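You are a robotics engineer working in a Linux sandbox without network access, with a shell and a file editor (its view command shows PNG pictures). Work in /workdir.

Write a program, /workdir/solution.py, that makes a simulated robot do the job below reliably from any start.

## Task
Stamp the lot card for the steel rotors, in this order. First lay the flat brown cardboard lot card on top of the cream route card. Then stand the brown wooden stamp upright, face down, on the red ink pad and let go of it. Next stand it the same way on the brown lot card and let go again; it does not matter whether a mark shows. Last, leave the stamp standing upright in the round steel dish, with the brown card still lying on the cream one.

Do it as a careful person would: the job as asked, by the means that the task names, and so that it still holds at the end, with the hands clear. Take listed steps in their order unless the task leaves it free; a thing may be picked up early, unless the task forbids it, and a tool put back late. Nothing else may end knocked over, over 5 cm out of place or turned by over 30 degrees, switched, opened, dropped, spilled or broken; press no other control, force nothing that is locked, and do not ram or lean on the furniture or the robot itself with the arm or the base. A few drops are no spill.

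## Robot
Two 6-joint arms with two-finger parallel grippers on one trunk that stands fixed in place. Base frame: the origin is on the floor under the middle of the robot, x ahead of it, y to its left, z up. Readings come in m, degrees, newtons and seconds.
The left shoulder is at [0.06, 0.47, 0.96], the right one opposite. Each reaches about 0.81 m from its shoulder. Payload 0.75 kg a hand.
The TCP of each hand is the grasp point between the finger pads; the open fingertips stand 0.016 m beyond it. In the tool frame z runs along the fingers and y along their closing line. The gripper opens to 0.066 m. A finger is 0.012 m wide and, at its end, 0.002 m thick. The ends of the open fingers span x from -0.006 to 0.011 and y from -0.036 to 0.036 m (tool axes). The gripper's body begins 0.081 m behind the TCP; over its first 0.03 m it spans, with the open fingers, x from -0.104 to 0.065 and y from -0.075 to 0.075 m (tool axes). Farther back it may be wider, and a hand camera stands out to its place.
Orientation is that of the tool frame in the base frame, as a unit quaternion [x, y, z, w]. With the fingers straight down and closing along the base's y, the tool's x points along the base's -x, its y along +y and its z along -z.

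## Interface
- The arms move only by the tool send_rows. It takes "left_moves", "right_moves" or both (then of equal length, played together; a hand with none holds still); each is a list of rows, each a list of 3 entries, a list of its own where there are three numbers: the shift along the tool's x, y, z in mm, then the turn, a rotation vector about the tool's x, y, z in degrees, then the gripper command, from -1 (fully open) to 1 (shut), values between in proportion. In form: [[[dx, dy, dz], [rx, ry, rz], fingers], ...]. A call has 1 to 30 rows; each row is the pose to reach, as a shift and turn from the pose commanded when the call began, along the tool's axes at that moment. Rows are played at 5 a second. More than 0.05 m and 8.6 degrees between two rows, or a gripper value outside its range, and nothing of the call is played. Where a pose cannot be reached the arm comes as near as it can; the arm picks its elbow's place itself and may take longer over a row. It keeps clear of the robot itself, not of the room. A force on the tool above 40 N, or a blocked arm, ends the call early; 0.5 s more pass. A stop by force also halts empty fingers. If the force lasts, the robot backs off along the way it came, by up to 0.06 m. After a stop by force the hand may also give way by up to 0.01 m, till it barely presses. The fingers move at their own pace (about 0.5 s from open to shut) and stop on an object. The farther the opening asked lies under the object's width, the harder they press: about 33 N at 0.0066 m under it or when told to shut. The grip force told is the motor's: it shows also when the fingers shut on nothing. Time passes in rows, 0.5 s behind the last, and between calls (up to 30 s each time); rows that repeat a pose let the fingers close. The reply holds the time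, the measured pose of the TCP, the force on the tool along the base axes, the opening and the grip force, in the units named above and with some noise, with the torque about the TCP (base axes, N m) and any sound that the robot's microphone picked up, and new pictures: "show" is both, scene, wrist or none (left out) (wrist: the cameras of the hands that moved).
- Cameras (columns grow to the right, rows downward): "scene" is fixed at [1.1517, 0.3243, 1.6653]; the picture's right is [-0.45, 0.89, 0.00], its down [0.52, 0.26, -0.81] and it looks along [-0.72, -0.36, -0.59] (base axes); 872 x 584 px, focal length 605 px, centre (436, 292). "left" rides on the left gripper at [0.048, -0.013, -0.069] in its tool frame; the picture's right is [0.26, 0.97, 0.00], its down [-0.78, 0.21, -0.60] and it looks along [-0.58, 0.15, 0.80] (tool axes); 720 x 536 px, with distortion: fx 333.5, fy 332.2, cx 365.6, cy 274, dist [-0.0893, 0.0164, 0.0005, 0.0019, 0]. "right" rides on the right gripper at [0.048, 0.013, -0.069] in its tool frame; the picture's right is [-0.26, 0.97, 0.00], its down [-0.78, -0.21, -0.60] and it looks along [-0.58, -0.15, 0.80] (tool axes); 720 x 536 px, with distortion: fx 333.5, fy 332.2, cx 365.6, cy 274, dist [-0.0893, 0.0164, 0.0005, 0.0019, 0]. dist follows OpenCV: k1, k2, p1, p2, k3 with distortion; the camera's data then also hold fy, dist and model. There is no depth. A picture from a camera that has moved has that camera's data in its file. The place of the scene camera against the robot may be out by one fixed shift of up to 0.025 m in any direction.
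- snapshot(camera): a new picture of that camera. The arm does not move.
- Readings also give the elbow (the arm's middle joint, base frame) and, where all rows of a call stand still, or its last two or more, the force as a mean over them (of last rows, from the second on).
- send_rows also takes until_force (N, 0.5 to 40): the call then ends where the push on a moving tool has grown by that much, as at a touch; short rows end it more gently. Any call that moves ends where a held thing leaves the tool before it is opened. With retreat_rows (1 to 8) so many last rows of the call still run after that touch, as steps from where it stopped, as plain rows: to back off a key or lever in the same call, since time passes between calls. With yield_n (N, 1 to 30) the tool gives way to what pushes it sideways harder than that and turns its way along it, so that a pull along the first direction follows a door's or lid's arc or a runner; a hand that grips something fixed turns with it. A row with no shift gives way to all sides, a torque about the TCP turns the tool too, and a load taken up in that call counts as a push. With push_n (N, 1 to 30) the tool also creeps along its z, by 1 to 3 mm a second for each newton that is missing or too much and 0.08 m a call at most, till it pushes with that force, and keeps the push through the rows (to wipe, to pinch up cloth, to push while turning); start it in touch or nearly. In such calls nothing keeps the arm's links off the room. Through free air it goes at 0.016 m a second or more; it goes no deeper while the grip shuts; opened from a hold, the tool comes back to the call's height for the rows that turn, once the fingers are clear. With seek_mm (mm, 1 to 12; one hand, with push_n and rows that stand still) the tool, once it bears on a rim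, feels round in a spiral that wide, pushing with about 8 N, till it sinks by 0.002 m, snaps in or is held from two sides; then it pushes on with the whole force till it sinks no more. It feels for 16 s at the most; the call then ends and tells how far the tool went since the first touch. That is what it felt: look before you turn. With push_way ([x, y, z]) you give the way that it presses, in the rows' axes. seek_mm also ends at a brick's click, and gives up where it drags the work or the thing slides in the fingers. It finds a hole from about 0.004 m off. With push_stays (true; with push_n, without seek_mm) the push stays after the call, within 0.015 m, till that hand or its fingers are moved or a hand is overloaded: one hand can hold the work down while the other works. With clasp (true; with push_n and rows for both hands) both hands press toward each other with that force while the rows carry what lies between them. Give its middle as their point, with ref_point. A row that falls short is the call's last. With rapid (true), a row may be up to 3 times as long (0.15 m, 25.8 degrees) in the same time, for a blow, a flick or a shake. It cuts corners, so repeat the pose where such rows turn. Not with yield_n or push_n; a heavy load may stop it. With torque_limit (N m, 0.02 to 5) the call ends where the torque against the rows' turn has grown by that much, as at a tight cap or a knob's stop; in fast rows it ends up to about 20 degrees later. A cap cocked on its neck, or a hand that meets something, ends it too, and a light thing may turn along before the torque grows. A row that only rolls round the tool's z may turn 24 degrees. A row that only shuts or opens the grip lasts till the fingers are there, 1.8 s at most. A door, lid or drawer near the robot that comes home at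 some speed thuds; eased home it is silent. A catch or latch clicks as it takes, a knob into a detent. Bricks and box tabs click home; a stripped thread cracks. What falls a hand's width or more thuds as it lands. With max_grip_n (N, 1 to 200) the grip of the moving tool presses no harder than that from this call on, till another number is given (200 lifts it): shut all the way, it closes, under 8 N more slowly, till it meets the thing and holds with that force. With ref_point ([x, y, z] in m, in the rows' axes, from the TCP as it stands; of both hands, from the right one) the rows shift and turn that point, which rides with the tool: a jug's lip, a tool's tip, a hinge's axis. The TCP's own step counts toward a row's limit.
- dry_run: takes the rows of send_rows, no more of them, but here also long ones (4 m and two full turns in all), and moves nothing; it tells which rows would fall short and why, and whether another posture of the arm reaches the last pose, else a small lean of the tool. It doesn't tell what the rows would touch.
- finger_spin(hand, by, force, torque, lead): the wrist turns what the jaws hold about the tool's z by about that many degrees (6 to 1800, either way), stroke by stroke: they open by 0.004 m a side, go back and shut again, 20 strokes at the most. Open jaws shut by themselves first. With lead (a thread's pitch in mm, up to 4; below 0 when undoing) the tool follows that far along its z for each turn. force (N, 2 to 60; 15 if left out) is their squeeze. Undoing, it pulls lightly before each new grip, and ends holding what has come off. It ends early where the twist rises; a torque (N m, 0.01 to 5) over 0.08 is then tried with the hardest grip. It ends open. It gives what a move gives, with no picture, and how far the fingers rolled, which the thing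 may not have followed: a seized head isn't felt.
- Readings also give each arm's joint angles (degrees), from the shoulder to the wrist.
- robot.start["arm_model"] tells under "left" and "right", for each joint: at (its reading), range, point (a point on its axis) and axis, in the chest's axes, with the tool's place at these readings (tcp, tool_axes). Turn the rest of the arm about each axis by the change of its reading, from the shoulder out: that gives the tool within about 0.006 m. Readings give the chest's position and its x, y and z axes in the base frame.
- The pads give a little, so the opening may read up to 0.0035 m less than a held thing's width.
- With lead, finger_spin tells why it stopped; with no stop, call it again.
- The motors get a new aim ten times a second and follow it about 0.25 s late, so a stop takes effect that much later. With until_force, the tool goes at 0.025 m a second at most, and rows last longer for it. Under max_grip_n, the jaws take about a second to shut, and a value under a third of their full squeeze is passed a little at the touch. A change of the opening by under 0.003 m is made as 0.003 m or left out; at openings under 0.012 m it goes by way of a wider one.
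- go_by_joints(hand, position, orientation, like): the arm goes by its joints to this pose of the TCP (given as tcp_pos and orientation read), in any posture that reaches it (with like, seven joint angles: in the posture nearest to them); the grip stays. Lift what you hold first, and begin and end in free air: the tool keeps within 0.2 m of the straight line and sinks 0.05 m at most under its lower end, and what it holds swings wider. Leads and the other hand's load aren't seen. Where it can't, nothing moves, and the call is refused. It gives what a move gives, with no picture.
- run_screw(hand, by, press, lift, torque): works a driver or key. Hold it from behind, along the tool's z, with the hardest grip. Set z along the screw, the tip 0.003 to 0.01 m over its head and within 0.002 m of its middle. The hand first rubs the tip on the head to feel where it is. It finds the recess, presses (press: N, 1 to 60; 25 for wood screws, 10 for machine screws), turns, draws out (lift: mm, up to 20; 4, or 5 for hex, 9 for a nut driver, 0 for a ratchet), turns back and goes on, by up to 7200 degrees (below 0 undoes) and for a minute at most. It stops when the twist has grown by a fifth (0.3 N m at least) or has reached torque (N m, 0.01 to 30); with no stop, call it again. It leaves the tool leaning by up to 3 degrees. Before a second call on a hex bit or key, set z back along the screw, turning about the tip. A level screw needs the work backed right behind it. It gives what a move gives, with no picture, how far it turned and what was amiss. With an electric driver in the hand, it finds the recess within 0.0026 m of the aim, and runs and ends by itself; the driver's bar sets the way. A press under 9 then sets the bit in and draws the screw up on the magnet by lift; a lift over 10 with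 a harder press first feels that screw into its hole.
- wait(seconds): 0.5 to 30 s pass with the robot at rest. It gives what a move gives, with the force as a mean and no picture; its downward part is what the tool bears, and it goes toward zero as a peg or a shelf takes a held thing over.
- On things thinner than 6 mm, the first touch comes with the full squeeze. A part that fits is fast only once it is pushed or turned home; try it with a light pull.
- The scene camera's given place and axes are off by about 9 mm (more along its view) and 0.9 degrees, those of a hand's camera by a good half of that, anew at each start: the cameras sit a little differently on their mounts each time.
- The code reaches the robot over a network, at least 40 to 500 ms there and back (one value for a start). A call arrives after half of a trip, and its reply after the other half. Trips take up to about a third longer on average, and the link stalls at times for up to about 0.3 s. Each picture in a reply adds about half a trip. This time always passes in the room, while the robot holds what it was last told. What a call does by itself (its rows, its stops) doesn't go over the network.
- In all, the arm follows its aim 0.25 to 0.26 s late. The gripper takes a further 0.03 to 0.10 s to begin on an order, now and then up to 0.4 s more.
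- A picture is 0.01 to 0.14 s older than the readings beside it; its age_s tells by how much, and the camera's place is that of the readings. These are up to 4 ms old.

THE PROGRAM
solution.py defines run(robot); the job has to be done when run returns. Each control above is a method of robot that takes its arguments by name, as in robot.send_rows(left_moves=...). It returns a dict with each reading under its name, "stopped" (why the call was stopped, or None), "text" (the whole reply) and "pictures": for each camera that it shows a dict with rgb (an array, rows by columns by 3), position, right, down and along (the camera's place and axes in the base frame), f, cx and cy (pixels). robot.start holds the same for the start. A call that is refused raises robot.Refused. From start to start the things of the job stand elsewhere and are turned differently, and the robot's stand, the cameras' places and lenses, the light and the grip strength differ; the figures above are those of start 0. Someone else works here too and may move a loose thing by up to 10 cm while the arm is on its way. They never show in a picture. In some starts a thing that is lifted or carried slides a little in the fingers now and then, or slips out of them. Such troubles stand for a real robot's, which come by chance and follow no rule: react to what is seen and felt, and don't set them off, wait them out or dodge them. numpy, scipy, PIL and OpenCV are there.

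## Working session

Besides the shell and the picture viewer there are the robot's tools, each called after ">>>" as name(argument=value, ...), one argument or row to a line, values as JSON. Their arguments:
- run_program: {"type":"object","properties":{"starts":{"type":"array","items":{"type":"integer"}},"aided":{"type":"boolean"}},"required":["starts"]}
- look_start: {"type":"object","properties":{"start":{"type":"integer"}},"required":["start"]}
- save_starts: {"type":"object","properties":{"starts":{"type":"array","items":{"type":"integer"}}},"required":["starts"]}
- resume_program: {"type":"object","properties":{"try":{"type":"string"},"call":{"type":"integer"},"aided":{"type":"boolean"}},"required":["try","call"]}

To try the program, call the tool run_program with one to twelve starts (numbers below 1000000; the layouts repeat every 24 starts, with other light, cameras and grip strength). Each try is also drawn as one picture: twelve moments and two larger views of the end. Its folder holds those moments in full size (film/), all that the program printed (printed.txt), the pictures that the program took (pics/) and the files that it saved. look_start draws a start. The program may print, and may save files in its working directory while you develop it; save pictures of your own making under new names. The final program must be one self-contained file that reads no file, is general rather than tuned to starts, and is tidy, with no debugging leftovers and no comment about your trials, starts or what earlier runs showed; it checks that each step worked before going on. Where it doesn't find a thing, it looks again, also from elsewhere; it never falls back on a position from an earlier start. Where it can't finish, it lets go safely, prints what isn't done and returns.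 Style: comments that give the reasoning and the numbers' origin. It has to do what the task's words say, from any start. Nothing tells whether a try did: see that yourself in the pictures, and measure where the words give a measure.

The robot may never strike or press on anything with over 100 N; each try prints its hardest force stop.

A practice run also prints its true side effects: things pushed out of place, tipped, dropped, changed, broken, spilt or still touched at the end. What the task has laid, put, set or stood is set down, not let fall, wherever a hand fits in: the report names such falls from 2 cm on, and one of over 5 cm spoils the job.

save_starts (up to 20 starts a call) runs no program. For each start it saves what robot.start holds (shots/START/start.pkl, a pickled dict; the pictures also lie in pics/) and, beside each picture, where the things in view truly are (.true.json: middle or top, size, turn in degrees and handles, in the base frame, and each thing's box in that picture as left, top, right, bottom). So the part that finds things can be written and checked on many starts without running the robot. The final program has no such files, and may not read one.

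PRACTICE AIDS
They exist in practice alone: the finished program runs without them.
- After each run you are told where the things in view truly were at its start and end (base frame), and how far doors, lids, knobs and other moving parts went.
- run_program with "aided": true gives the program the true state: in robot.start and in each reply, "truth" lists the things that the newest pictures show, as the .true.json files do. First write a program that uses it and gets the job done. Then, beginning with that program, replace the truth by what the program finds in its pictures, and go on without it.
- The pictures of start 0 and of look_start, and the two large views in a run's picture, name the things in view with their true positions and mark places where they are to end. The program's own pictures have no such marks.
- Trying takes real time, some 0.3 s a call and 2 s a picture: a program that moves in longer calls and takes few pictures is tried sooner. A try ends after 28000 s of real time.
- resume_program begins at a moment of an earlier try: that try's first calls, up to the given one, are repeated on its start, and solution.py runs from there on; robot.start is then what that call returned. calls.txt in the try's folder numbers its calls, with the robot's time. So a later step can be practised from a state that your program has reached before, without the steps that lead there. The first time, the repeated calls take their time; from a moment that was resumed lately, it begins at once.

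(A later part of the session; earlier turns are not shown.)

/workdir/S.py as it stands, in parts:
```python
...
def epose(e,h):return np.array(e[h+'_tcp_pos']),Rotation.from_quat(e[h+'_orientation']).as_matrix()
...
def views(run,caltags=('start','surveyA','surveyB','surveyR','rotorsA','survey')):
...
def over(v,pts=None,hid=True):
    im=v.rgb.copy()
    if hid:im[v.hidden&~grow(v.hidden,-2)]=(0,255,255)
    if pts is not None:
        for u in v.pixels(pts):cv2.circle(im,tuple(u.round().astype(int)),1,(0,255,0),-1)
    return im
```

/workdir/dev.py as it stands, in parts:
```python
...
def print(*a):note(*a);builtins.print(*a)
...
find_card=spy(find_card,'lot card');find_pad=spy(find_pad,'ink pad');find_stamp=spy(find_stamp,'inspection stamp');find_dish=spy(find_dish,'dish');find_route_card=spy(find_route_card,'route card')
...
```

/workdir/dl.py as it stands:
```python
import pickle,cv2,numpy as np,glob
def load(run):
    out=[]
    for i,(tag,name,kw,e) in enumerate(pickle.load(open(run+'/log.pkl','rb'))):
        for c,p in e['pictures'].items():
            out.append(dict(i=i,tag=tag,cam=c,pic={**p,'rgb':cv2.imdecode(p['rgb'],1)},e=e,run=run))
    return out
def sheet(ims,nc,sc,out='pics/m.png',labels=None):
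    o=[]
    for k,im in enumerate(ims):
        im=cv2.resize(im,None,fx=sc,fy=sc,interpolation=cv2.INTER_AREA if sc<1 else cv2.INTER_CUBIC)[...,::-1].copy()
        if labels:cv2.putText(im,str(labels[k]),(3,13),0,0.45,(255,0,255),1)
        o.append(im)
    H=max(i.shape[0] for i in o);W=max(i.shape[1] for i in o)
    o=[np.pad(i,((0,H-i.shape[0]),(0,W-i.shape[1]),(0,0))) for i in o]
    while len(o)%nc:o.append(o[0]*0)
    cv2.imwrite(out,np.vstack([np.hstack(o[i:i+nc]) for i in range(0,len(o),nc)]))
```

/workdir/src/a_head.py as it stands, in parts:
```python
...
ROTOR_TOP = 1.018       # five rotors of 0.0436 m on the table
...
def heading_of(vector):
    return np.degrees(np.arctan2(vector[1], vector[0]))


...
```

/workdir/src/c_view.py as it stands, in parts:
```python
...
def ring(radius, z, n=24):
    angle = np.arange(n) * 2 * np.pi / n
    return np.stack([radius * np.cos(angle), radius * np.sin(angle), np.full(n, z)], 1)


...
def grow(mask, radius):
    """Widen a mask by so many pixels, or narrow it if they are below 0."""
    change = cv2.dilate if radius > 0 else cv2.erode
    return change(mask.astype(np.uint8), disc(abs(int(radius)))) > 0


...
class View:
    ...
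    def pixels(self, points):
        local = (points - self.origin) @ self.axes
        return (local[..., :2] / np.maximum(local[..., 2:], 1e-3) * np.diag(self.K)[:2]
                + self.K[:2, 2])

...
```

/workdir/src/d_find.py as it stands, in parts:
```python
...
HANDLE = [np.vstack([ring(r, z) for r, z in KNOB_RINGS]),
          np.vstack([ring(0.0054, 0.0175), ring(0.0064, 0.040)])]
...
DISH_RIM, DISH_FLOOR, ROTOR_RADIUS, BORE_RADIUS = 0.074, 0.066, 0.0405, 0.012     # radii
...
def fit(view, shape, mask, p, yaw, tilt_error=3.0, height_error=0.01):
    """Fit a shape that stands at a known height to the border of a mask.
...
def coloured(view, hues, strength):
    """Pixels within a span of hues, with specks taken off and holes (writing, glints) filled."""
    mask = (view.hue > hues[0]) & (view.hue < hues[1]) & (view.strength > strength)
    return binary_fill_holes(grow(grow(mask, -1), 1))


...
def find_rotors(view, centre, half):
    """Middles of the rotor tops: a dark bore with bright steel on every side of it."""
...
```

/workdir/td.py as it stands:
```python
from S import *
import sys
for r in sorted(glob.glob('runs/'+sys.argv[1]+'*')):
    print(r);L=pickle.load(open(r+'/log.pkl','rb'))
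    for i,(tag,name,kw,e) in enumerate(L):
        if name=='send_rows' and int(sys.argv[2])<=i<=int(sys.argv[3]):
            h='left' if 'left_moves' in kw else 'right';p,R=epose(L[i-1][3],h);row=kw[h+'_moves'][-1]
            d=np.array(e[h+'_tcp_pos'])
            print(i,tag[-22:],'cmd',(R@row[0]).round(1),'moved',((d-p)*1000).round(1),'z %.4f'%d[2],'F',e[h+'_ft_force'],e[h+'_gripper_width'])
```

>>> run_program(
  starts=[1021,1022,2001,3002,40005,50009,600014,700016,81019,92023],
)

```text
start 1021: the program ran to its end; ended at 266 s after 167 calls; force stops 0; side effects: none; picture: runs/021_start1021/film.png
truly, at the start (base frame, m): lot card middle [0.659, -0.254, 1.02], turned -90.0 degrees; route card middle [0.35, 0.015, 0.8], turned -84.0 degrees; inspection stamp middle [0.26, 0.159, 0.835], turned -129.0 degrees; ink pad middle [0.409, 0.169, 0.807], turned 179.0 degrees; dish top [0.34, 0.306, 0.814], turned 1.0 degrees; large rotor middle [0.532, -0.522, 0.997], turned -85.0 degrees; large rotor middle [0.537, -0.439, 0.997], turned -72.0 degrees; large rotor middle [0.529, -0.356, 0.997], turned -82.0 degrees; large rotor middle [0.532, -0.522, 0.953], turned -81.0 degrees; large rotor middle [0.537, -0.439, 0.953], turned -56.0 degrees; large rotor middle [0.53, -0.356, 0.953], turned -72.0 degrees; large rotor middle [0.532, -0.521, 0.909], turned -70.0 degrees; large rotor middle [0.537, -0.439, 0.909], turned -84.0 degrees; large rotor middle [0.537, -0.274, 0.997], turned -60.0 degrees; bronze bush middle [0.303, -0.402, 0.814], turned -90.0 degrees; bronze bush middle [0.37, -0.452, 0.814], turned -90.0 degrees
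truly, at the end (base frame, m): lot card middle [0.359, 0.015, 0.802], turned -50.0 degrees; route card middle [0.354, 0.016, 0.8], turned -84.0 degrees; inspection stamp middle [0.336, 0.318, 0.849], turned -123.0 degrees; ink pad middle [0.41, 0.168, 0.807], turned 179.0 degrees; dish top [0.34, 0.306, 0.814], turned 1.0 degrees; large rotor middle [0.537, -0.439, 0.997], turned -72.0 degrees; large rotor middle [0.532, -0.522, 0.997], turned -85.0 degrees; large rotor middle [0.529, -0.356, 0.997], turned -82.0 degrees; large rotor middle [0.537, -0.439, 0.953], turned -56.0 degrees; large rotor middle [0.532, -0.522, 0.953], turned -81.0 degrees; large rotor middle [0.53, -0.356, 0.953], turned -72.0 degrees; large rotor middle [0.537, -0.274, 0.997], turned -60.0 degrees; shipping box middle [0.35, 0.53, 0.855], turned -90.0 degrees; large rotor middle [0.537, -0.439, 0.909], turned -84.0 degrees; large rotor middle [0.532, -0.521, 0.909], turned -70.0 degrees; large rotor middle [0.53, -0.356, 0.909], turned -69.0 degrees
margin 28
margin 43
margin 54
The job is done.

start 1022: the program ran to its end; ended at 192 s after 135 calls; force stops 0; side effects: none; picture: runs/021_start1022/film.png
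truly, at the start (base frame, m): lot card middle [0.709, -0.454, 1.02], turned -90.0 degrees; route card middle [0.4, -0.185, 0.8], turned -84.0 degrees; inspection stamp middle [0.407, -0.046, 0.835], turned 64.0 degrees; ink pad middle [0.52, 0.06, 0.807], turned -55.0 degrees; dish top [0.357, 0.151, 0.814], turned -2.0 degrees; shipping box middle [0.4, 0.33, 0.855], turned -90.0 degrees; bronze bush middle [0.353, -0.602, 0.814], turned -90.0 degrees; large rotor middle [0.582, -0.722, 0.997], turned -85.0 degrees; bronze bush middle [0.42, -0.652, 0.814], turned -90.0 degrees; large rotor middle [0.586, -0.639, 0.997], turned -72.0 degrees; open carton middle [0.41, -0.522, 0.861], turned -90.0 degrees; large rotor middle [0.582, -0.722, 0.953], turned -81.0 degrees; bronze bush middle [0.359, -0.502, 0.814], turned -90.0 degrees; large rotor middle [0.579, -0.556, 0.997], turned -82.0 degrees; right parts cupboard door middle [0.329, 0.768, 0.92], turned to 0.0 degrees (shut 0.0, open 105.0); large rotor middle [0.587, -0.639, 0.953], turned -56.0 degrees
truly, at the end (base frame, m): lot card middle [0.566, -0.606, 1.02], turned -69.0 degrees; route card middle [0.4, -0.185, 0.8], turned -84.0 degrees; inspection stamp middle [0.407, -0.046, 0.835], turned 64.0 degrees; ink pad middle [0.52, 0.06, 0.807], turned -55.0 degrees; dish top [0.357, 0.151, 0.814], turned -2.0 degrees; large rotor middle [0.572, -0.392, 0.997], turned -57.0 degrees; large rotor middle [0.587, -0.474, 0.997], turned -60.0 degrees; large rotor middle [0.579, -0.556, 0.997], turned -82.0 degrees; large rotor middle [0.572, -0.391, 0.953], turned -86.0 degrees; open carton middle [0.41, -0.522, 0.861], turned -90.0 degrees; large rotor middle [0.587, -0.473, 0.953], turned -88.0 degrees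; bronze bush middle [0.359, -0.502, 0.814], turned -90.0 degrees; bronze bush middle [0.368, -0.402, 0.814], turned -90.0 degrees; shipping box middle [0.4, 0.33, 0.855], turned -90.0 degrees; large rotor middle [0.58, -0.556, 0.953], turned -72.0 degrees; bronze bush middle [0.418, -0.452, 0.814], turned -90.0 degrees
truly, parts that move: right parts cupboard door turns from 0 (shut) to 105 (open) degrees: 0 at the start, 0 to 0 on the way, 0 at the end
Stopped: the lot card could not be taken from the rotors. Not done: the lot card laid on the route card; the stamp stood on the ink pad; the stamp stood on the lot card; the stamp left in the dish; the lot card still on the route card.

start 2001: the program ran to its end; ended at 293 s after 169 calls; force stops 0; side effects: none; picture: runs/021_start2001/film.png
truly, at the start (base frame, m): lot card middle [0.659, -0.254, 1.02], turned -90.0 degrees; route card middle [0.35, 0.015, 0.8], turned -84.0 degrees; inspection stamp middle [0.299, 0.136, 0.835], turned 105.0 degrees; ink pad middle [0.396, 0.14, 0.807], turned -11.0 degrees; dish top [0.431, 0.309, 0.814], turned 46.0 degrees; large rotor middle [0.532, -0.522, 0.997], turned -85.0 degrees; large rotor middle [0.532, -0.522, 0.953], turned -81.0 degrees; large rotor middle [0.537, -0.439, 0.997], turned -72.0 degrees; large rotor middle [0.532, -0.521, 0.909], turned -70.0 degrees; large rotor middle [0.617, -0.526, 0.997], turned -78.0 degrees; bronze bush middle [0.37, -0.452, 0.814], turned -90.0 degrees; large rotor middle [0.532, -0.522, 0.866], turned -88.0 degrees; large rotor middle [0.522, -0.191, 0.997], turned -57.0 degrees; large rotor middle [0.529, -0.356, 0.997], turned -82.0 degrees; large rotor middle [0.617, -0.526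, 0.953], turned -67.0 degrees; bronze bush middle [0.303, -0.402, 0.814], turned -90.0 degrees
truly, at the end (base frame, m): lot card middle [0.356, 0.013, 0.802], turned -47.0 degrees; route card middle [0.353, 0.015, 0.8], turned -84.0 degrees; inspection stamp middle [0.428, 0.308, 0.849], turned 132.0 degrees; ink pad middle [0.396, 0.14, 0.807], turned -11.0 degrees; dish top [0.431, 0.309, 0.814], turned 46.0 degrees; large rotor middle [0.537, -0.439, 0.997], turned -72.0 degrees; large rotor middle [0.532, -0.522, 0.997], turned -85.0 degrees; large rotor middle [0.529, -0.356, 0.997], turned -82.0 degrees; large rotor middle [0.537, -0.439, 0.953], turned -56.0 degrees; large rotor middle [0.532, -0.522, 0.953], turned -81.0 degrees; large rotor middle [0.53, -0.356, 0.953], turned -72.0 degrees; shipping box middle [0.35, 0.53, 0.855], turned -90.0 degrees; large rotor middle [0.537, -0.274, 0.997], turned -60.0 degrees; large rotor middle [0.537, -0.439, 0.909], turned -84.0 degrees; large rotor middle [0.532, -0.521, 0.909], turned -70.0 degrees; bronze bush middle [0.303, -0.402, 0.814], turned -90.0 degrees
margin 32
margin 40
margin 59
The job is done.

start 3002: the program ran to its end; ended at 271 s after 174 calls; force stops 0; side effects: none; picture: runs/021_start3002/film.png
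truly, at the start (base frame, m): lot card middle [0.659, -0.254, 1.02], turned -90.0 degrees; route card middle [0.35, 0.015, 0.8], turned -84.0 degrees; inspection stamp middle [0.349, 0.129, 0.835], turned -98.0 degrees; ink pad middle [0.462, 0.069, 0.807], turned 102.0 degrees; dish top [0.352, 0.325, 0.814], turned -22.0 degrees; large rotor middle [0.532, -0.522, 0.997], turned -85.0 degrees; large rotor middle [0.532, -0.522, 0.953], turned -81.0 degrees; large rotor middle [0.537, -0.439, 0.997], turned -72.0 degrees; large rotor middle [0.532, -0.521, 0.909], turned -70.0 degrees; large rotor middle [0.537, -0.439, 0.953], turned -56.0 degrees; large rotor middle [0.617, -0.526, 0.997], turned -78.0 degrees; bronze bush middle [0.37, -0.452, 0.814], turned -90.0 degrees; large rotor middle [0.522, -0.191, 0.997], turned -57.0 degrees; steel parts dish middle [0.352, 0.325, 0.821], turned -22.0 degrees; large rotor middle [0.532, -0.522, 0.866], turned -88.0 degrees; bronze bush middle [0.303, -0.402, 0.814], turned -90.0 degrees
truly, at the end (base frame, m): lot card middle [0.351, 0.008, 0.802], turned -45.0 degrees; route card middle [0.353, 0.015, 0.8], turned -84.0 degrees; inspection stamp middle [0.342, 0.327, 0.849], turned -75.0 degrees; ink pad middle [0.462, 0.068, 0.807], turned 103.0 degrees; dish top [0.352, 0.325, 0.814], turned -22.0 degrees; large rotor middle [0.537, -0.439, 0.997], turned -72.0 degrees; large rotor middle [0.532, -0.522, 0.997], turned -85.0 degrees; large rotor middle [0.529, -0.356, 0.997], turned -82.0 degrees; large rotor middle [0.537, -0.439, 0.953], turned -56.0 degrees; large rotor middle [0.532, -0.522, 0.953], turned -81.0 degrees; large rotor middle [0.53, -0.356, 0.953], turned -72.0 degrees; large rotor middle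 [0.537, -0.274, 0.997], turned -60.0 degrees; shipping box middle [0.35, 0.53, 0.855], turned -90.0 degrees; large rotor middle [0.537, -0.439, 0.909], turned -84.0 degrees; large rotor middle [0.532, -0.521, 0.909], turned -70.0 degrees; large rotor middle [0.53, -0.356, 0.909], turned -69.0 degrees
margin 29
margin 41
margin 54
The job is done.

start 40005: the program ran to its end; ended at 298 s after 163 calls; force stops 0; side effects: none; picture: runs/021_start40005/film.png
truly, at the start (base frame, m): lot card middle [0.659, -0.404, 1.02], turned -90.0 degrees; route card middle [0.35, -0.135, 0.8], turned -84.0 degrees; inspection stamp middle [0.335, -0.023, 0.835], turned -28.0 degrees; ink pad middle [0.444, 0.004, 0.807], turned 43.0 degrees; dish top [0.386, 0.174, 0.814], turned -155.0 degrees; shipping box middle [0.35, 0.38, 0.855], turned -90.0 degrees; large rotor middle [0.532, -0.672, 0.997], turned -85.0 degrees; large rotor middle [0.536, -0.589, 0.997], turned -72.0 degrees; bronze bush middle [0.303, -0.552, 0.814], turned -90.0 degrees; large rotor middle [0.532, -0.672, 0.953], turned -81.0 degrees; scored bush middle [0.275, -0.532, 0.814], turned -90.0 degrees; bronze bush middle [0.37, -0.602, 0.814], turned -90.0 degrees; large rotor middle [0.537, -0.589, 0.953], turned -56.0 degrees; large rotor middle [0.529, -0.506, 0.997], turned -82.0 degrees; large rotor middle [0.532, -0.672, 0.909], turned -70.0 degrees; open carton middle [0.36, -0.472, 0.861], turned -90.0 degrees
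truly, at the end (base frame, m): lot card middle [0.352, -0.125, 0.802], turned -48.0 degrees; route card middle [0.354, -0.124, 0.8], turned -82.0 degrees; inspection stamp middle [0.38, 0.178, 0.849], turned 35.0 degrees; ink pad middle [0.444, 0.004, 0.807], turned 43.0 degrees; dish top [0.386, 0.174, 0.814], turned -155.0 degrees; large rotor middle [0.529, -0.506, 0.997], turned -82.0 degrees; large rotor middle [0.537, -0.424, 0.997], turned -60.0 degrees; large rotor middle [0.522, -0.342, 0.997], turned -57.0 degrees; large rotor middle [0.53, -0.506, 0.953], turned -72.0 degrees; large rotor middle [0.536, -0.589, 0.997], turned -72.0 degrees; large rotor middle [0.537, -0.423, 0.953], turned -88.0 degrees; large rotor middle [0.522, -0.341, 0.953], turned -86.0 degrees; open carton middle [0.36, -0.472, 0.861], turned -90.0 degrees; shipping box middle [0.35, 0.38, 0.855], turned -90.0 degrees; large rotor middle [0.537, -0.589, 0.953], turned -56.0 degrees; large rotor middle [0.53, -0.506, 0.909], turned -69.0 degrees
margin 25
margin 44
margin 57
The job is done.

start 50009: the program ran to its end; ended at 255 s after 156 calls; force stops 0; side effects: none; picture: runs/021_start50009/film.png
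truly, at the start (base frame, m): lot card middle [0.709, -0.404, 1.02], turned -90.0 degrees; route card middle [0.4, -0.135, 0.8], turned -84.0 degrees; inspection stamp middle [0.336, 0.06, 0.835], turned 132.0 degrees; ink pad middle [0.522, -0.009, 0.807], turned 41.0 degrees; dish top [0.363, 0.191, 0.814], turned 11.0 degrees; shipping box middle [0.4, 0.38, 0.855], turned -90.0 degrees; scored bush middle [0.326, -0.532, 0.814], turned -90.0 degrees; bronze bush middle [0.353, -0.552, 0.814], turned -90.0 degrees; large rotor middle [0.582, -0.672, 0.997], turned -85.0 degrees; bronze bush middle [0.42, -0.602, 0.814], turned -90.0 degrees; large rotor middle [0.587, -0.589, 0.997], turned -72.0 degrees; large rotor middle [0.582, -0.672, 0.953], turned -81.0 degrees; right parts cupboard door middle [0.329, 0.818, 0.92], turned to 0.0 degrees (shut 0.0, open 105.0); open carton middle [0.411, -0.472, 0.861], turned -90.0 degrees; large rotor middle [0.587, -0.589, 0.953], turned -56.0 degrees; large rotor middle [0.579, -0.506, 0.997], turned -82.0 degrees
truly, at the end (base frame, m): lot card middle [0.408, -0.137, 0.802], turned -49.0 degrees; route card middle [0.404, -0.136, 0.8], turned -84.0 degrees; inspection stamp middle [0.355, 0.197, 0.849], turned -151.0 degrees; ink pad middle [0.522, -0.009, 0.807], turned 41.0 degrees; dish top [0.363, 0.191, 0.814], turned 11.0 degrees; large rotor middle [0.579, -0.506, 0.997], turned -82.0 degrees; large rotor middle [0.587, -0.424, 0.997], turned -60.0 degrees; large rotor middle [0.572, -0.341, 0.997], turned -57.0 degrees; open carton middle [0.411, -0.472, 0.861], turned -90.0 degrees; shipping box middle [0.4, 0.38, 0.855], turned -90.0 degrees; large rotor middle [0.58, -0.506, 0.953], turned -72.0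 degrees; bronze bush middle [0.359, -0.452, 0.814], turned -90.0 degrees; large rotor middle [0.587, -0.423, 0.953], turned -88.0 degrees; large rotor middle [0.587, -0.589, 0.997], turned -72.0 degrees; large rotor middle [0.572, -0.341, 0.953], turned -86.0 degrees; scored bush middle [0.326, -0.532, 0.814], turned -90.0 degrees
truly, parts that move: right parts cupboard door turns from 0 (shut) to 105 (open) degrees: 0 at the start, 0 to 0 on the way, 0 at the end
margin 31
margin 40
margin 58
The job is done.

start 600014: the program ran to its end; ended at 329 s after 202 calls; force stops 0; side effects: stamp tipped; picture: runs/021_start600014/film.png
truly, at the start (base frame, m): lot card middle [0.709, -0.454, 1.02], turned -90.0 degrees; route card middle [0.4, -0.185, 0.8], turned -84.0 degrees; inspection stamp middle [0.407, -0.046, 0.835], turned 64.0 degrees; ink pad middle [0.52, 0.06, 0.807], turned -55.0 degrees; dish top [0.357, 0.151, 0.814], turned -2.0 degrees; shipping box middle [0.4, 0.33, 0.855], turned -90.0 degrees; scored bush middle [0.326, -0.582, 0.814], turned -90.0 degrees; bronze bush middle [0.353, -0.602, 0.814], turned -90.0 degrees; large rotor middle [0.582, -0.722, 0.997], turned -85.0 degrees; bronze bush middle [0.42, -0.652, 0.814], turned -90.0 degrees; large rotor middle [0.587, -0.639, 0.997], turned -72.0 degrees; open carton middle [0.411, -0.522, 0.861], turned -90.0 degrees; large rotor middle [0.582, -0.722, 0.953], turned -81.0 degrees; bronze bush middle [0.359, -0.502, 0.814], turned -90.0 degrees; large rotor middle [0.579, -0.556, 0.997], turned -82.0 degrees; right parts cupboard door middle [0.329, 0.768, 0.92], turned to 0.0 degrees (shut 0.0, open 105.0)
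truly, at the end (base frame, m): lot card middle [0.403, -0.194, 0.802], turned -47.0 degrees; route card middle [0.4, -0.187, 0.8], turned -84.0 degrees; inspection stamp middle [0.4, 0.183, 0.842], turned 96.0 degrees; ink pad middle [0.52, 0.06, 0.807], turned -55.0 degrees; dish top [0.358, 0.152, 0.814], turned -1.0 degrees; large rotor middle [0.577, -0.391, 0.997], turned -58.0 degrees; large rotor middle [0.587, -0.474, 0.997], turned -60.0 degrees; large rotor middle [0.579, -0.556, 0.997], turned -82.0 degrees; large rotor middle [0.572, -0.391, 0.953], turned -86.0 degrees; shipping box middle [0.4, 0.334, 0.855], turned -90.0 degrees; open carton middle [0.411, -0.522, 0.861], turned -90.0 degrees; large rotor middle [0.587, -0.473, 0.953], turned -88.0 degrees; bronze bush middle [0.359, -0.502, 0.814], turned -90.0 degrees; bronze bush middle [0.368, -0.402, 0.814], turned -90.0 degrees; large rotor middle [0.58, -0.556, 0.953], turned -72.0 degrees; bronze bush middle [0.418, -0.452, 0.814], turned -90.0 degrees
truly, parts that move: right parts cupboard door turns from 0 (shut) to 105 (open) degrees: 0 at the start, 0 to 0 on the way, 0 at the end
margin 30
margin 37
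margin 1
Stopped: the stamp would not stand on the dish. Not done: the stamp left in the dish; the lot card still on the route card.

start 700016: the program ran to its end; ended at 312 s after 165 calls; force stops 0; side effects: none; picture: runs/021_start700016/film.png
truly, at the start (base frame, m): lot card middle [0.659, -0.254, 1.02], turned -90.0 degrees; route card middle [0.35, 0.015, 0.8], turned -84.0 degrees; inspection stamp middle [0.41, 0.132, 0.835], turned -173.0 degrees; ink pad middle [0.492, 0.106, 0.807], turned -82.0 degrees; dish top [0.397, 0.3, 0.814], turned -126.0 degrees; large rotor middle [0.532, -0.522, 0.997], turned -85.0 degrees; large rotor middle [0.537, -0.439, 0.997], turned -72.0 degrees; large rotor middle [0.529, -0.356, 0.997], turned -82.0 degrees; large rotor middle [0.532, -0.522, 0.953], turned -81.0 degrees; large rotor middle [0.537, -0.439, 0.953], turned -56.0 degrees; large rotor middle [0.53, -0.356, 0.953], turned -72.0 degrees; large rotor middle [0.532, -0.521, 0.909], turned -70.0 degrees; large rotor middle [0.537, -0.439, 0.909], turned -84.0 degrees; large rotor middle [0.537, -0.274, 0.997], turned -60.0 degrees; bronze bush middle [0.303, -0.402, 0.814], turned -90.0 degrees; bronze bush middle [0.37, -0.452, 0.814], turned -90.0 degrees
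truly, at the end (base frame, m): lot card middle [0.358, 0.028, 0.802], turned -49.0 degrees; route card middle [0.353, 0.014, 0.8], turned -84.0 degrees; inspection stamp middle [0.389, 0.302, 0.849], turned -153.0 degrees; ink pad middle [0.493, 0.106, 0.807], turned -81.0 degrees; dish top [0.397, 0.3, 0.814], turned -126.0 degrees; large rotor middle [0.537, -0.439, 0.997], turned -72.0 degrees; large rotor middle [0.532, -0.522, 0.997], turned -85.0 degrees; large rotor middle [0.529, -0.356, 0.997], turned -82.0 degrees; large rotor middle [0.537, -0.439, 0.953], turned -56.0 degrees; large rotor middle [0.532, -0.522, 0.953], turned -81.0 degrees; large rotor middle [0.53, -0.356, 0.953], turned -72.0 degrees; large rotor middle [0.537, -0.274, 0.997], turned -60.0 degrees; shipping box middle [0.35, 0.53, 0.855], turned -90.0 degrees; large rotor middle [0.537, -0.439, 0.909], turned -84.0 degrees; large rotor middle [0.532, -0.521, 0.909], turned -70.0 degrees; large rotor middle [0.53, -0.356, 0.909], turned -69.0 degrees
margin 29
margin 43
margin 53
The job is done.

start 81019: the program ran to its end; ended at 287 s after 162 calls; force stops 0; side effects: none; picture: runs/021_start81019/film.png
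truly, at the start (base frame, m): lot card middle [0.659, -0.454, 1.02], turned -90.0 degrees; route card middle [0.35, -0.185, 0.8], turned -84.0 degrees; inspection stamp middle [0.355, -0.083, 0.835], turned 34.0 degrees; ink pad middle [0.471, -0.079, 0.807], turned -10.0 degrees; dish top [0.381, 0.132, 0.814], turned -36.0 degrees; shipping box middle [0.35, 0.33, 0.855], turned -90.0 degrees; scored bush middle [0.275, -0.582, 0.814], turned -90.0 degrees; bronze bush middle [0.303, -0.602, 0.814], turned -90.0 degrees; large rotor middle [0.532, -0.722, 0.997], turned -85.0 degrees; large rotor middle [0.536, -0.639, 0.997], turned -72.0 degrees; bronze bush middle [0.37, -0.652, 0.814], turned -90.0 degrees; large rotor middle [0.532, -0.722, 0.953], turned -81.0 degrees; open carton middle [0.36, -0.522, 0.861], turned -90.0 degrees; large rotor middle [0.529, -0.556, 0.997], turned -82.0 degrees; large rotor middle [0.537, -0.639, 0.953], turned -56.0 degrees; bronze bush middle [0.309, -0.502, 0.814], turned -90.0 degrees
truly, at the end (base frame, m): lot card middle [0.354, -0.191, 0.802], turned -51.0 degrees; route card middle [0.353, -0.183, 0.8], turned -84.0 degrees; inspection stamp middle [0.355, 0.13, 0.849], turned 105.0 degrees; ink pad middle [0.471, -0.08, 0.807], turned -10.0 degrees; dish top [0.381, 0.132, 0.814], turned -36.0 degrees; large rotor middle [0.526, -0.39, 0.997], turned -60.0 degrees; large rotor middle [0.537, -0.474, 0.997], turned -60.0 degrees; large rotor middle [0.529, -0.556, 0.997], turned -82.0 degrees; large rotor middle [0.522, -0.391, 0.953], turned -86.0 degrees; large rotor middle [0.537, -0.473, 0.953], turned -88.0 degrees; large rotor middle [0.53, -0.556, 0.953], turned -72.0 degrees; open carton middle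 [0.36, -0.522, 0.861], turned -90.0 degrees; large rotor middle [0.536, -0.639, 0.997], turned -72.0 degrees; large rotor middle [0.522, -0.392, 0.909], turned -76.0 degrees; large rotor middle [0.537, -0.473, 0.909], turned -58.0 degrees; large rotor middle [0.606, -0.396, 0.997], turned -60.0 degrees
truly, parts that move: right parts cupboard door turns from 0 (shut) to 105 (open) degrees: 0 at the start, 0 to 0 on the way, 0 at the end
margin 24
margin 42
margin 36
The job is done.

start 92023: the program crashed; ended at 188 s after 102 calls; force stops 0; side effects: none; picture: runs/021_start92023/film.png
truly, at the start (base frame, m): lot card middle [0.659, -0.354, 1.02], turned -90.0 degrees; route card middle [0.35, -0.085, 0.8], turned -84.0 degrees; inspection stamp middle [0.339, 0.074, 0.835], turned 31.0 degrees; ink pad middle [0.497, 0.065, 0.807], turned -167.0 degrees; dish top [0.386, 0.234, 0.814], turned 62.0 degrees; shipping box middle [0.35, 0.43, 0.855], turned -90.0 degrees; large rotor middle [0.532, -0.622, 0.997], turned -85.0 degrees; large rotor middle [0.536, -0.539, 0.997], turned -72.0 degrees; large rotor middle [0.532, -0.622, 0.953], turned -81.0 degrees; large rotor middle [0.537, -0.539, 0.953], turned -56.0 degrees; large rotor middle [0.532, -0.622, 0.909], turned -70.0 degrees; large rotor middle [0.529, -0.456, 0.997], turned -82.0 degrees; bronze bush middle [0.37, -0.552, 0.814], turned -90.0 degrees; bronze bush middle [0.303, -0.502, 0.814], turned -90.0 degrees; scored bush middle [0.275, -0.482, 0.814], turned -90.0 degrees; large rotor middle [0.617, -0.626, 0.997], turned -78.0 degrees
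truly, at the end (base frame, m): lot card middle [0.359, -0.079, 0.802], turned -49.0 degrees; route card middle [0.352, -0.084, 0.8], turned -84.0 degrees; inspection stamp middle [0.5, 0.067, 0.849], turned 45.0 degrees; ink pad middle [0.498, 0.064, 0.807], turned -167.0 degrees; dish top [0.386, 0.234, 0.814], turned 62.0 degrees; large rotor middle [0.529, -0.456, 0.997], turned -82.0 degrees; large rotor middle [0.537, -0.374, 0.997], turned -60.0 degrees; large rotor middle [0.536, -0.539, 0.997], turned -72.0 degrees; large rotor middle [0.53, -0.456, 0.953], turned -72.0 degrees; large rotor middle [0.529, -0.289, 0.997], turned -60.0 degrees; large rotor middle [0.537, -0.373, 0.953], turned -88.0 degrees; large rotor middle [0.537, -0.539, 0.953], turned -56.0 degrees; large rotor middle [0.532, -0.622, 0.997], turned -85.0 degrees; open carton middle [0.36, -0.422, 0.861], turned -90.0 degrees; large rotor middle [0.53, -0.456, 0.909], turned -69.0 degrees; large rotor middle [0.522, -0.291, 0.953], turned -86.0 degrees
margin 33
Traceback (most recent call last):
  File "solution.py", line 1268, in run
    try:(globals().get('test') or _run)(robot)
        ~~~~~~~~~~~~~~~~~~~~~~~~~~~~~~~^^^^^^^
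  File "solution.py", line 1187, in run
    step()
    ~~~~^^
  File "solution.py", line 1178, in <lambda>
    ("the stamp stood on the lot card", left, lambda: stamp.stand_on("card")),
                                                      ~~~~~~~~~~~~~~^^^^^^^^
  File "solution.py", line 1160, in stand_on
    stamp = self.locate("stamp")
  File "solution.py", line 1018, in locate
    self.sweep([name])
    ~~~~~~~~~~^^^^^^^^
  File "solution.py", line 996, in sweep
    found = self.find(name, view, np.array([0.42, 0.07]), (0.24, 0.42), tilt_error=1)
  File "solution.py", line 982, in find
    return find_stamp(view, centre, half, self.level_at(centre), **errors)
                                          ~~~~~~~~~~~~~^^^^^^^^
  File "solution.py", line 977, in level_at
    return max((level for name, (level, outline) in STANDS.items()
  File "solution.py", line 978, in <genexpr>
    if name in self.known and depth_in(outline, self.known[name], point) > 0), default=TABLE)
                              ~~~~~~~~^^^^^^^^^^^^^^^^^^^^^^^^^^^^^^^^^^
  File "solution.py", line 1262, in depth_in
    o=_di(*a)
  File "solution.py", line 334, in depth_in
    local = 1000 * (point - thing.p) @ spin(thing.yaw)
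                    ~~~~~~^~~~~~~~~
ValueError: operands could not be broadcast together with shapes (2,) (3,)
```

```bash
cd /workdir; f(){ sed 's/ true.*//; s/dyaw/y/' | cut -c1-110; }; cat runs/021_start1022/notes.txt | grep -v "touch" | f | head -32; echo; tail -n 42 runs/021_start600014/notes.txt | head -24 | f; echo; tail -n 6 runs/021_start92023/notes.txt | f
```

```text
 #4 seek_route_card/survey route 0.58 err(428 -206) y -82 lean(0.0 0.0) rise 0
 #6 seek_on_rotors/survey lot c 0.92 err(703 -461) y 57 lean(2.7 2.5) rise 0
 #8 study lot c 0.97 err(704 -456) y 55 lean(4.8 1.5) rise 4
 #8 plan_drag (array([-0.1504,  0.0235,  0.    ]), 0)
 #10 drag lot c 0.98 err(707 -447) y 56 lean(5.0 1.2) rise 2
 #23 study lot c 0.96 err(590 -440) y 50 lean(5.0 1.1) rise 3
 #23 plan_drag (array([-0.0417,  0.0039,  0.    ]), 0)
 #25 drag lot c 0.97 err(592 -433) y 51 lean(5.0 1.1) rise 2
 #35 study lot c 0.96 err(550 -438) y 48 lean(5.1 0.8) rise 0
 #35 plan_drag (array([-0.0039, -0.1629,  0.    ]), 40)
 #37 drag lot c 0.98 err(552 -432) y 50 lean(5.0 1.1) rise 2
 #50 study lot c 0.98 err(554 -569) y 63 lean(3.8 1.4) rise 7
 #50 plan_drag (array([-0.0077, -0.0386,  0.    ]), 20)
 #52 drag lot c 0.97 err(560 -561) y 65 lean(3.8 1.5) rise 4
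 #63 study lot c 0.98 err(558 -603) y 70 lean(3.5 0.2) rise 2
 #63 plan_drag (array([-0.0097, -0.0066,  0.    ]), 10)
 #65 drag lot c 0.94 err(563 -595) y 71 lean(3.6 0.4) rise 1
 #75 study lot c 0.96 err(557 -610) y 72 lean(3.4 0.1) rise 2
 #75 plan_drag (array([-0.0057, -0.0006,  0.    ]), 10)
 #77 drag lot c 0.95 err(562 -601) y 73 lean(3.8 0.1) rise 1
 #87 study lot c 0.96 err(560 -612) y 73 lean(3.3 0.2) rise 1
 #87 plan_drag (array([-0.0097,  0.0014,  0.    ]), 10)
 #89 drag lot c 0.93 err(566 -603) y 75 lean(3.5 0.2) rise 1
 #99 study lot c 0.96 err(556 -614) y 76 lean(3.1 0.3) rise 2
 #99 plan_drag (array([-0.0077,  0.0034,  0.    ]), 10)
 #101 drag lot c 0.92 err(562 -605) y 77 lean(3.6 -0.1) rise 1
 #112 study lot c 0.93 err(557 -612) y 76 lean(3.1 0.2) rise 2
 #112 plan_drag (array([-0.0077,  0.0014,  0.    ]), 10)
 #114 drag lot c 0.94 err(563 -604) y 77 lean(3.5 -0.1) rise 1
 #124 study lot c 0.96 err(555 -615) y 77 lean(3.2 0.3) rise 3
 #124 plan_drag (array([-0.0057,  0.0034,  0.    ]), 10)
 #126 drag lot c 0.92 err(562 -606) y 78 lean(3.4 -0.1) rise 1

 #126 fingers 0.066 0.066
 #130 stands_on/locate inspe 0.94 err(416 -162) y 1 lean(-0.8 -2.3) rise 3
 #130 stands_on/locate lot c 0.75 err(414 -184) y -73 lean(-1.2 1.7) rise -1
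margin 37
 #132 locate dish 0.93 err(356 172) y 0 lean(3.2 0.5) rise 9
 #134 locate inspe 0.93 err(418 -163) y 10 lean(-0.6 -2.6) rise 3
 plan [(-51, 30, 19), (15, 30, 2)]
 #136 take inspe 0.95 err(428 -167) y -7 lean(0.0 -2.5) rise -9
 #138 take inspe 0.97 err(423 -169) y 11 lean(-2.6 -4.8) rise -4
 #140 take inspe 0.77 err(417 -167) y 3 lean(-2.2 -4.3) rise 0
 #142 fingers 0.0 0.0231
 #146 carry/sight dish 0.73 err(386 203) y 0 lean(-0.6 -0.9) rise 15
 #146 carry/sight dish 0.73 err(386 203) y 0 lean(-0.6 -0.9) rise 15
 #148 carry/sight dish 0.84 err(388 217) y 0 lean(2.5 0.6) rise 10
 #148 carry/sight dish none
 #158 touch 0.8739 off [ 3. -2.  2.] z 0.8716
 #159 fingers 0.066 0.0656
 #163 stands_on/locate inspe 0.63 err(420 207) y 17 lean(4.5 -1.9) rise 20
 #163 stands_on/locate dish 0.85 err(365 173) y 0 lean(1.9 0.1) rise -3
margin 1
 #165 locate dish 1.00 err(361 156) y 0 lean(0.2 -0.7) rise 6
 #167 locate dish 0.87 err(363 158) y 0 lean(-1.2 -0.9) rise 6
 #169 locate inspe 0.73 err(412 199) y 18 lean(1.7 1.5) rise 6
 plan [(37, 55, -3), (14, 55, 39)]

 #92 fingers 0.066 0.0659
 #96 stands_on/locate inspe 0.96 err(501 64) y 2 lean(1.8 -1.1) rise 5
 #96 stands_on/locate ink p 0.97 err(499 62) y 14 lean(0.4 -0.7) rise 2
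margin 33
 #98 locate lot c 0.97 err(359 -80) y -81 lean(2.0 -2.8) rise 5
 #100 locate inspe none
```

```bash
cd /workdir; cat > v11.py <<'E'
from S import *
def get(r,idx):return [d for d in views('runs/'+r) if d['i'] in idx]
ims=[];lab=[]
for r,idx in(('021_start1022',(35,63)),('021_start600014',(146,148,163)),('021_start92023',(100,))):
    for d in get(r,idx):
        im=over(d['v'])
        if r.endswith('1022'):
            c=find_card(d['v'],np.array([0.55,-0.5]),0.2,ROTOR_TOP);ro=find_rotors(c.view,c.p,(0.2,0.25));print(d['i'],c.p,c.yaw,ro[ro[:,0]<0.62][:,:2].round(3).tolist())
            im=over(c.view,np.vstack([ring(ROTOR_RADIUS,0,40)+q for q in ro]))
        ims.append(im);lab.append('%s %d'%(r[9:],d['i']))
sheet(ims,3,0.62,labels=lab)
E
python v11.py
```

```text
35 [ 0.5499 -0.4383  1.018 ] 227.7881149271645 [[0.478, -0.438], [0.586, -0.48]]
63 [ 0.5582 -0.6026  1.018 ] 249.43045704855328 [[0.568, -0.401], [0.572, -0.729], [0.578, -0.481]]
```

View /workdir/pics/m.png

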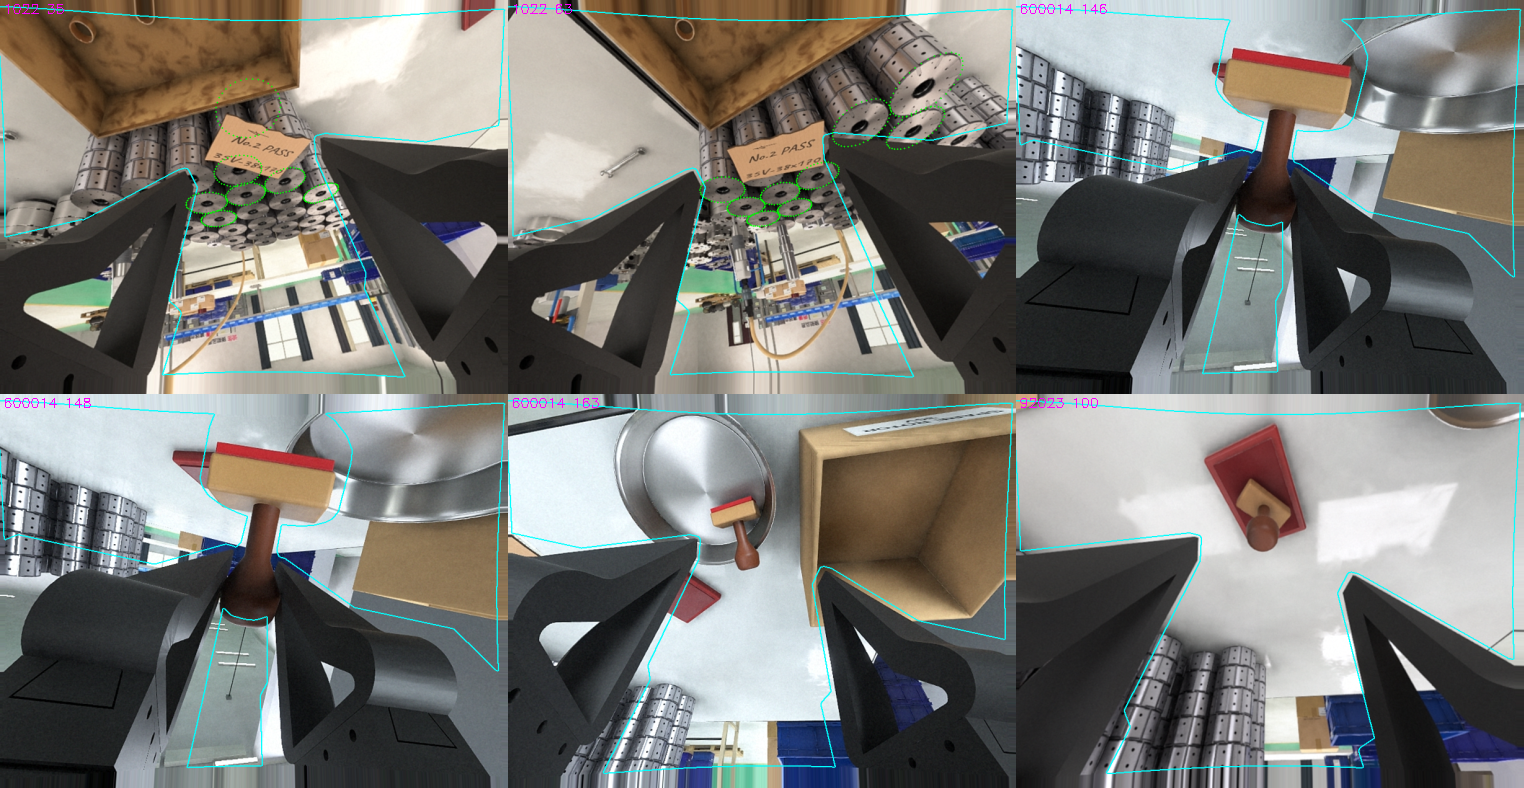

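```bash
cd /workdir; cat > v12.py <<'E'
from S import *
ims=[];lab=[]
for d in views('runs/021_start92023'):
    if d['i'] in(96,100):
        v=d['v'];u=v.pixels(np.array([0.5,0.065,0.85])).astype(int);s=np.s_[u[1]-110:u[1]+90,u[0]-90:u[0]+90]
        m=coloured(v,(9,38),0.2);im=v.rgb.copy();im[m&~grow(m,-1)]=(0,255,0)
        h=cv2.applyColorMap(((v.hue+20)*3).clip(0,255).astype(np.uint8),cv2.COLORMAP_TURBO)[...,::-1]*(v.strength>0.2)[...,None]
        ims+=[im[s],h[s].astype(np.uint8)];lab+=[d['i'],'hue']
        f=fit(v,HANDLE,m,np.array([0.5,0.065,0.814]),0);print(f.score,f.p)
sheet(ims,4,2,labels=lab)
E
python v12.py
cat > t7.py <<'E'
from S import *
import re
for r in sorted(glob.glob('runs/019*')+glob.glob('runs/020*')):
    L=pickle.load(open(r+'/log.pkl','rb'));o=[];seg=None
    for i,(tag,name,kw,e) in enumerate(L):
        if 'lot card' not in e['T']:continue
        t=e['T']['lot card'];c=np.r_[np.array(t['centre'][:2])*1000,t['yaw']];p,R=epose(e,'right');hp=np.r_[p[:2]*1000,heading_of(R[:,2])]
        if tag=='drag/travel':seg=[c,None,None,None,None]
        if seg and 'touch_down' in tag:seg[1]=c;seg[2]=hp
        if seg and tag=='drag' and name=='send_rows':seg[3]=c;seg[4]=hp
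        if seg and seg[3] is not None and tag=='drag/move':
            o.append('hand %s card %s (touch %s lift %s)'%tuple(np.round(x).astype(int) for x in(seg[4]-seg[2],c-seg[0],seg[1]-seg[0],c-seg[3])));seg=None
    print(r[14:],' | '.join(o))
E
python t7.py | sed 's/  */ /g'
```

```text
0.946043905604533 [0.5013 0.0644 0.814 ]
0.5934118093791533 [0.4998 0.0621 0.814 ]
10 hand [-126 22 0] card [-120 21 3] (touch [0 0 0] lift [-2 0 0]) | hand [-36 -2 0] card [-33 -1 1] (touch [2 1 0] lift [-1 0 0])
3 hand [-129 10 -1] card [-121 8 -1] (touch [0 0 0] lift [-1 0 0]) | hand [-33 11 0] card [-32 10 0] (touch [0 0 0] lift [-1 0 0])
4 hand [-126 13 0] card [-110 9 -2] (touch [0 0 0] lift [-1 0 0]) | hand [-47 10 0] card [-45 9 -1] (touch [1 1 0] lift [-2 0 -1])
6 hand [-130 9 0] card [-121 7 -2] (touch [0 0 0] lift [-1 -1 0]) | hand [-36 10 -1] card [-33 10 -1] (touch [1 1 0] lift [0 0 0])
7 hand [-128 19 0] card [-101 17 5] (touch [0 0 0] lift [0 1 0]) | hand [-28 6 -1] card [-25 6 1] (touch [1 0 0] lift [0 0 0]) | hand [-32 -3 1] card [-30 -2 0] (touch [1 0 0] lift [-1 0 0])
8 hand [-128 23 0] card [-119 20 2] (touch [0 0 0] lift [-1 0 0]) | hand [-36 -3 0] card [-32 -1 8] (touch [1 1 0] lift [-2 0 0])
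11 hand [-130 15 0] card [-121 16 10] (touch [1 1 0] lift [-2 0 0]) | hand [-40 4 0] card [-37 5 4] (touch [2 1 0] lift [-2 0 0])
12 hand [-128 15 0] card [-121 15 5] (touch [0 0 0] lift [-2 0 0]) | hand [-37 6 -1] card [-35 6 3] (touch [2 0 0] lift [-2 0 0])
13 hand [-131 10 0] card [-124 8 -3] (touch [0 0 0] lift [-2 0 0]) | hand [-35 9 -1] card [-33 10 0] (touch [2 1 0] lift [-3 0 0])
15 hand [-130 14 -1] card [-122 12 7] (touch [0 0 0] lift [-1 0 0]) | hand [-40 4 0] card [-37 4 2] (touch [2 1 0] lift [-1 0 0])
17 hand [-125 -48 1] card [-120 -47 -2] (touch [-1 0 0] lift [-2 0 0]) | hand [-34 -11 -1] card [-32 -11 -2] (touch [1 0 0] lift [-1 0 0])
18 hand [-129 7 0] card [-121 4 2] (touch [0 0 0] lift [-2 0 0]) | hand [-38 11 -1] card [-36 10 1] (touch [1 0 0] lift [-2 0 0])
20 hand [-131 11 0] card [-120 12 3] (touch [1 0 0] lift [-1 0 0]) | hand [-40 7 2] card [-37 8 2] (touch [2 1 0] lift [-2 0 0])
8 hand [-127 22 0] card [-116 19 6] (touch [0 0 0] lift [-2 0 0]) | hand [-41 0 -1] card [-39 0 1] (touch [2 1 0] lift [-2 0 0])
```

View /workdir/pics/m.png

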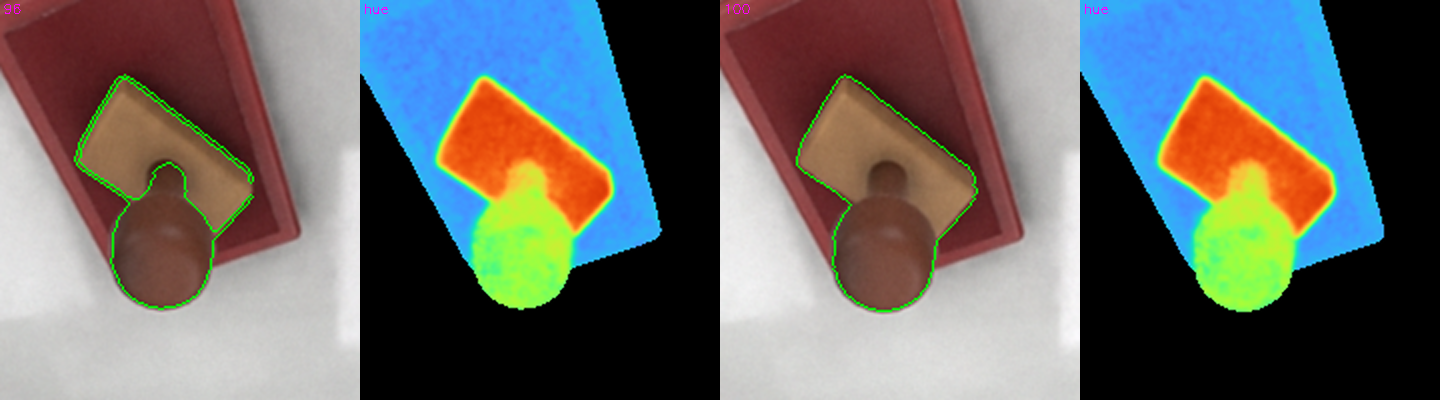

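```bash
cd /workdir; grep touch runs/021_start1022/notes.txt; python td.py 021_start1022 78 86 | cut -c1-150; python td.py 021_start1022 26 34 | cut -c1-150
```

```text
 #15 touch 1.0412 off [-0. -0.  6.] z 1.0406
 #30 touch 1.0436 off [1. 1. 5.] z 1.0402
 #42 touch 1.0423 off [0. 1. 4.] z 1.0402
 #56 touch 1.0412 off [ 2. -0.  8.] z 1.0410
 #70 touch 1.0434 off [2. 1. 4.] z 1.0409
 #82 touch 1.0413 off [1. 1. 5.] z 1.0412
 #94 touch 1.0425 off [1. 1. 5.] z 1.0415
 #107 touch 1.0416 off [1. 0. 5.] z 1.0413
 #119 touch 1.0414 off [2. 3. 4.] z 1.0412
 #131 touch 1.0447 off [1. 1. 5.] z 1.0410
runs/021_start1022
78 drag/move cmd [103.7 -19.2 -41.6] moved [100.1 -19.7 -49.9] z 1.0698 F [-15.9, 3.3, -5.2] 0.04
79 drag/touch_down/move cmd [ -4.4   2.6 -31. ] moved [ -0.4   2.7 -23.5] z 1.0463 F [3.2, -2.0, 7.2] 0.04
80 drag/touch_down cmd [-0. -0. -3.] moved [ 0.8  0.1 -2.7] z 1.0436 F [2.4, -1.0, 7.7] 0.04
81 drag/touch_down cmd [-0. -0. -3.] moved [ 0.1  0.2 -2.3] z 1.0413 F [5.4, -2.3, 9.8] 0.04
82 drag/touch_down cmd [-0. -0. -3.] moved [ 1.  -0.3 -0.1] z 1.0412 F [6.9, -1.7, 13.7] 0.04
83 drag cmd [-5.8 -2.2  4.5] moved [-1.6  0.7 -1.7] z 1.0395 F [11.9, -0.7, 8.0] 0.0398
84 drag cmd [ 2.  -1.7 -3.5] moved [-2.7 -0.5 -1.5] z 1.0380 F [-14.2, 6.1, -1.4] 0.04
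85 drag/move cmd [-2.5  3.3 67.1] moved [ 0.2  0.1 41.1] z 1.0791 F [1.1, 1.2, -10.5] 0.04
86 study/travel cmd [-170.7   37.3  104.8] moved [-172.6   37.3  111.8] z 1.1909 F [6.9, -3.8, 1.4] 0.0661
runs/021_start1022
26 drag/move cmd [106.8  19.2 -39.3] moved [106.1  15.9 -48.4] z 1.0679 F [-17.5, -2.0, -6.5] 0.04
27 drag/touch_down/move cmd [ -8.1  -0.4 -23.6] moved [ -2.7   1.3 -24.3] z 1.0436 F [9.9, 1.6, 6.0] 0.04
28 drag/touch_down cmd [-0.  0. -3.] moved [-0.3  0.2 -1.2] z 1.0424 F [10.1, 0.7, 6.7] 0.04
29 drag/touch_down cmd [-0.  0. -3.] moved [ 0.4  0.  -1.9] z 1.0405 F [9.7, 0.4, 8.0] 0.04
30 drag/touch_down cmd [-0.  0. -3.] moved [ 1.2  0.  -0.3] z 1.0402 F [11.6, -0.7, 12.7] 0.04
31 drag cmd [-22.7   1.6   9.4] moved [-22.1   0.8   0.3] z 1.0405 F [18.5, 0.8, 7.2] 0.04
32 drag cmd [-22.7   1.5  -2.6] moved [-20.6   1.3   0.1] z 1.0406 F [18.0, 0.5, 5.1] 0.04
33 drag/move cmd [ 2.7  0.5 56.4] moved [-0.7  2.  41.7] z 1.0823 F [0.7, -0.6, -9.2] 0.04
34 study/travel cmd [-170.4  -20.3  106.3] moved [-172.6  -21.5  109.8] z 1.1921 F [1.1, 1.1, -8.8] 0.0661
```

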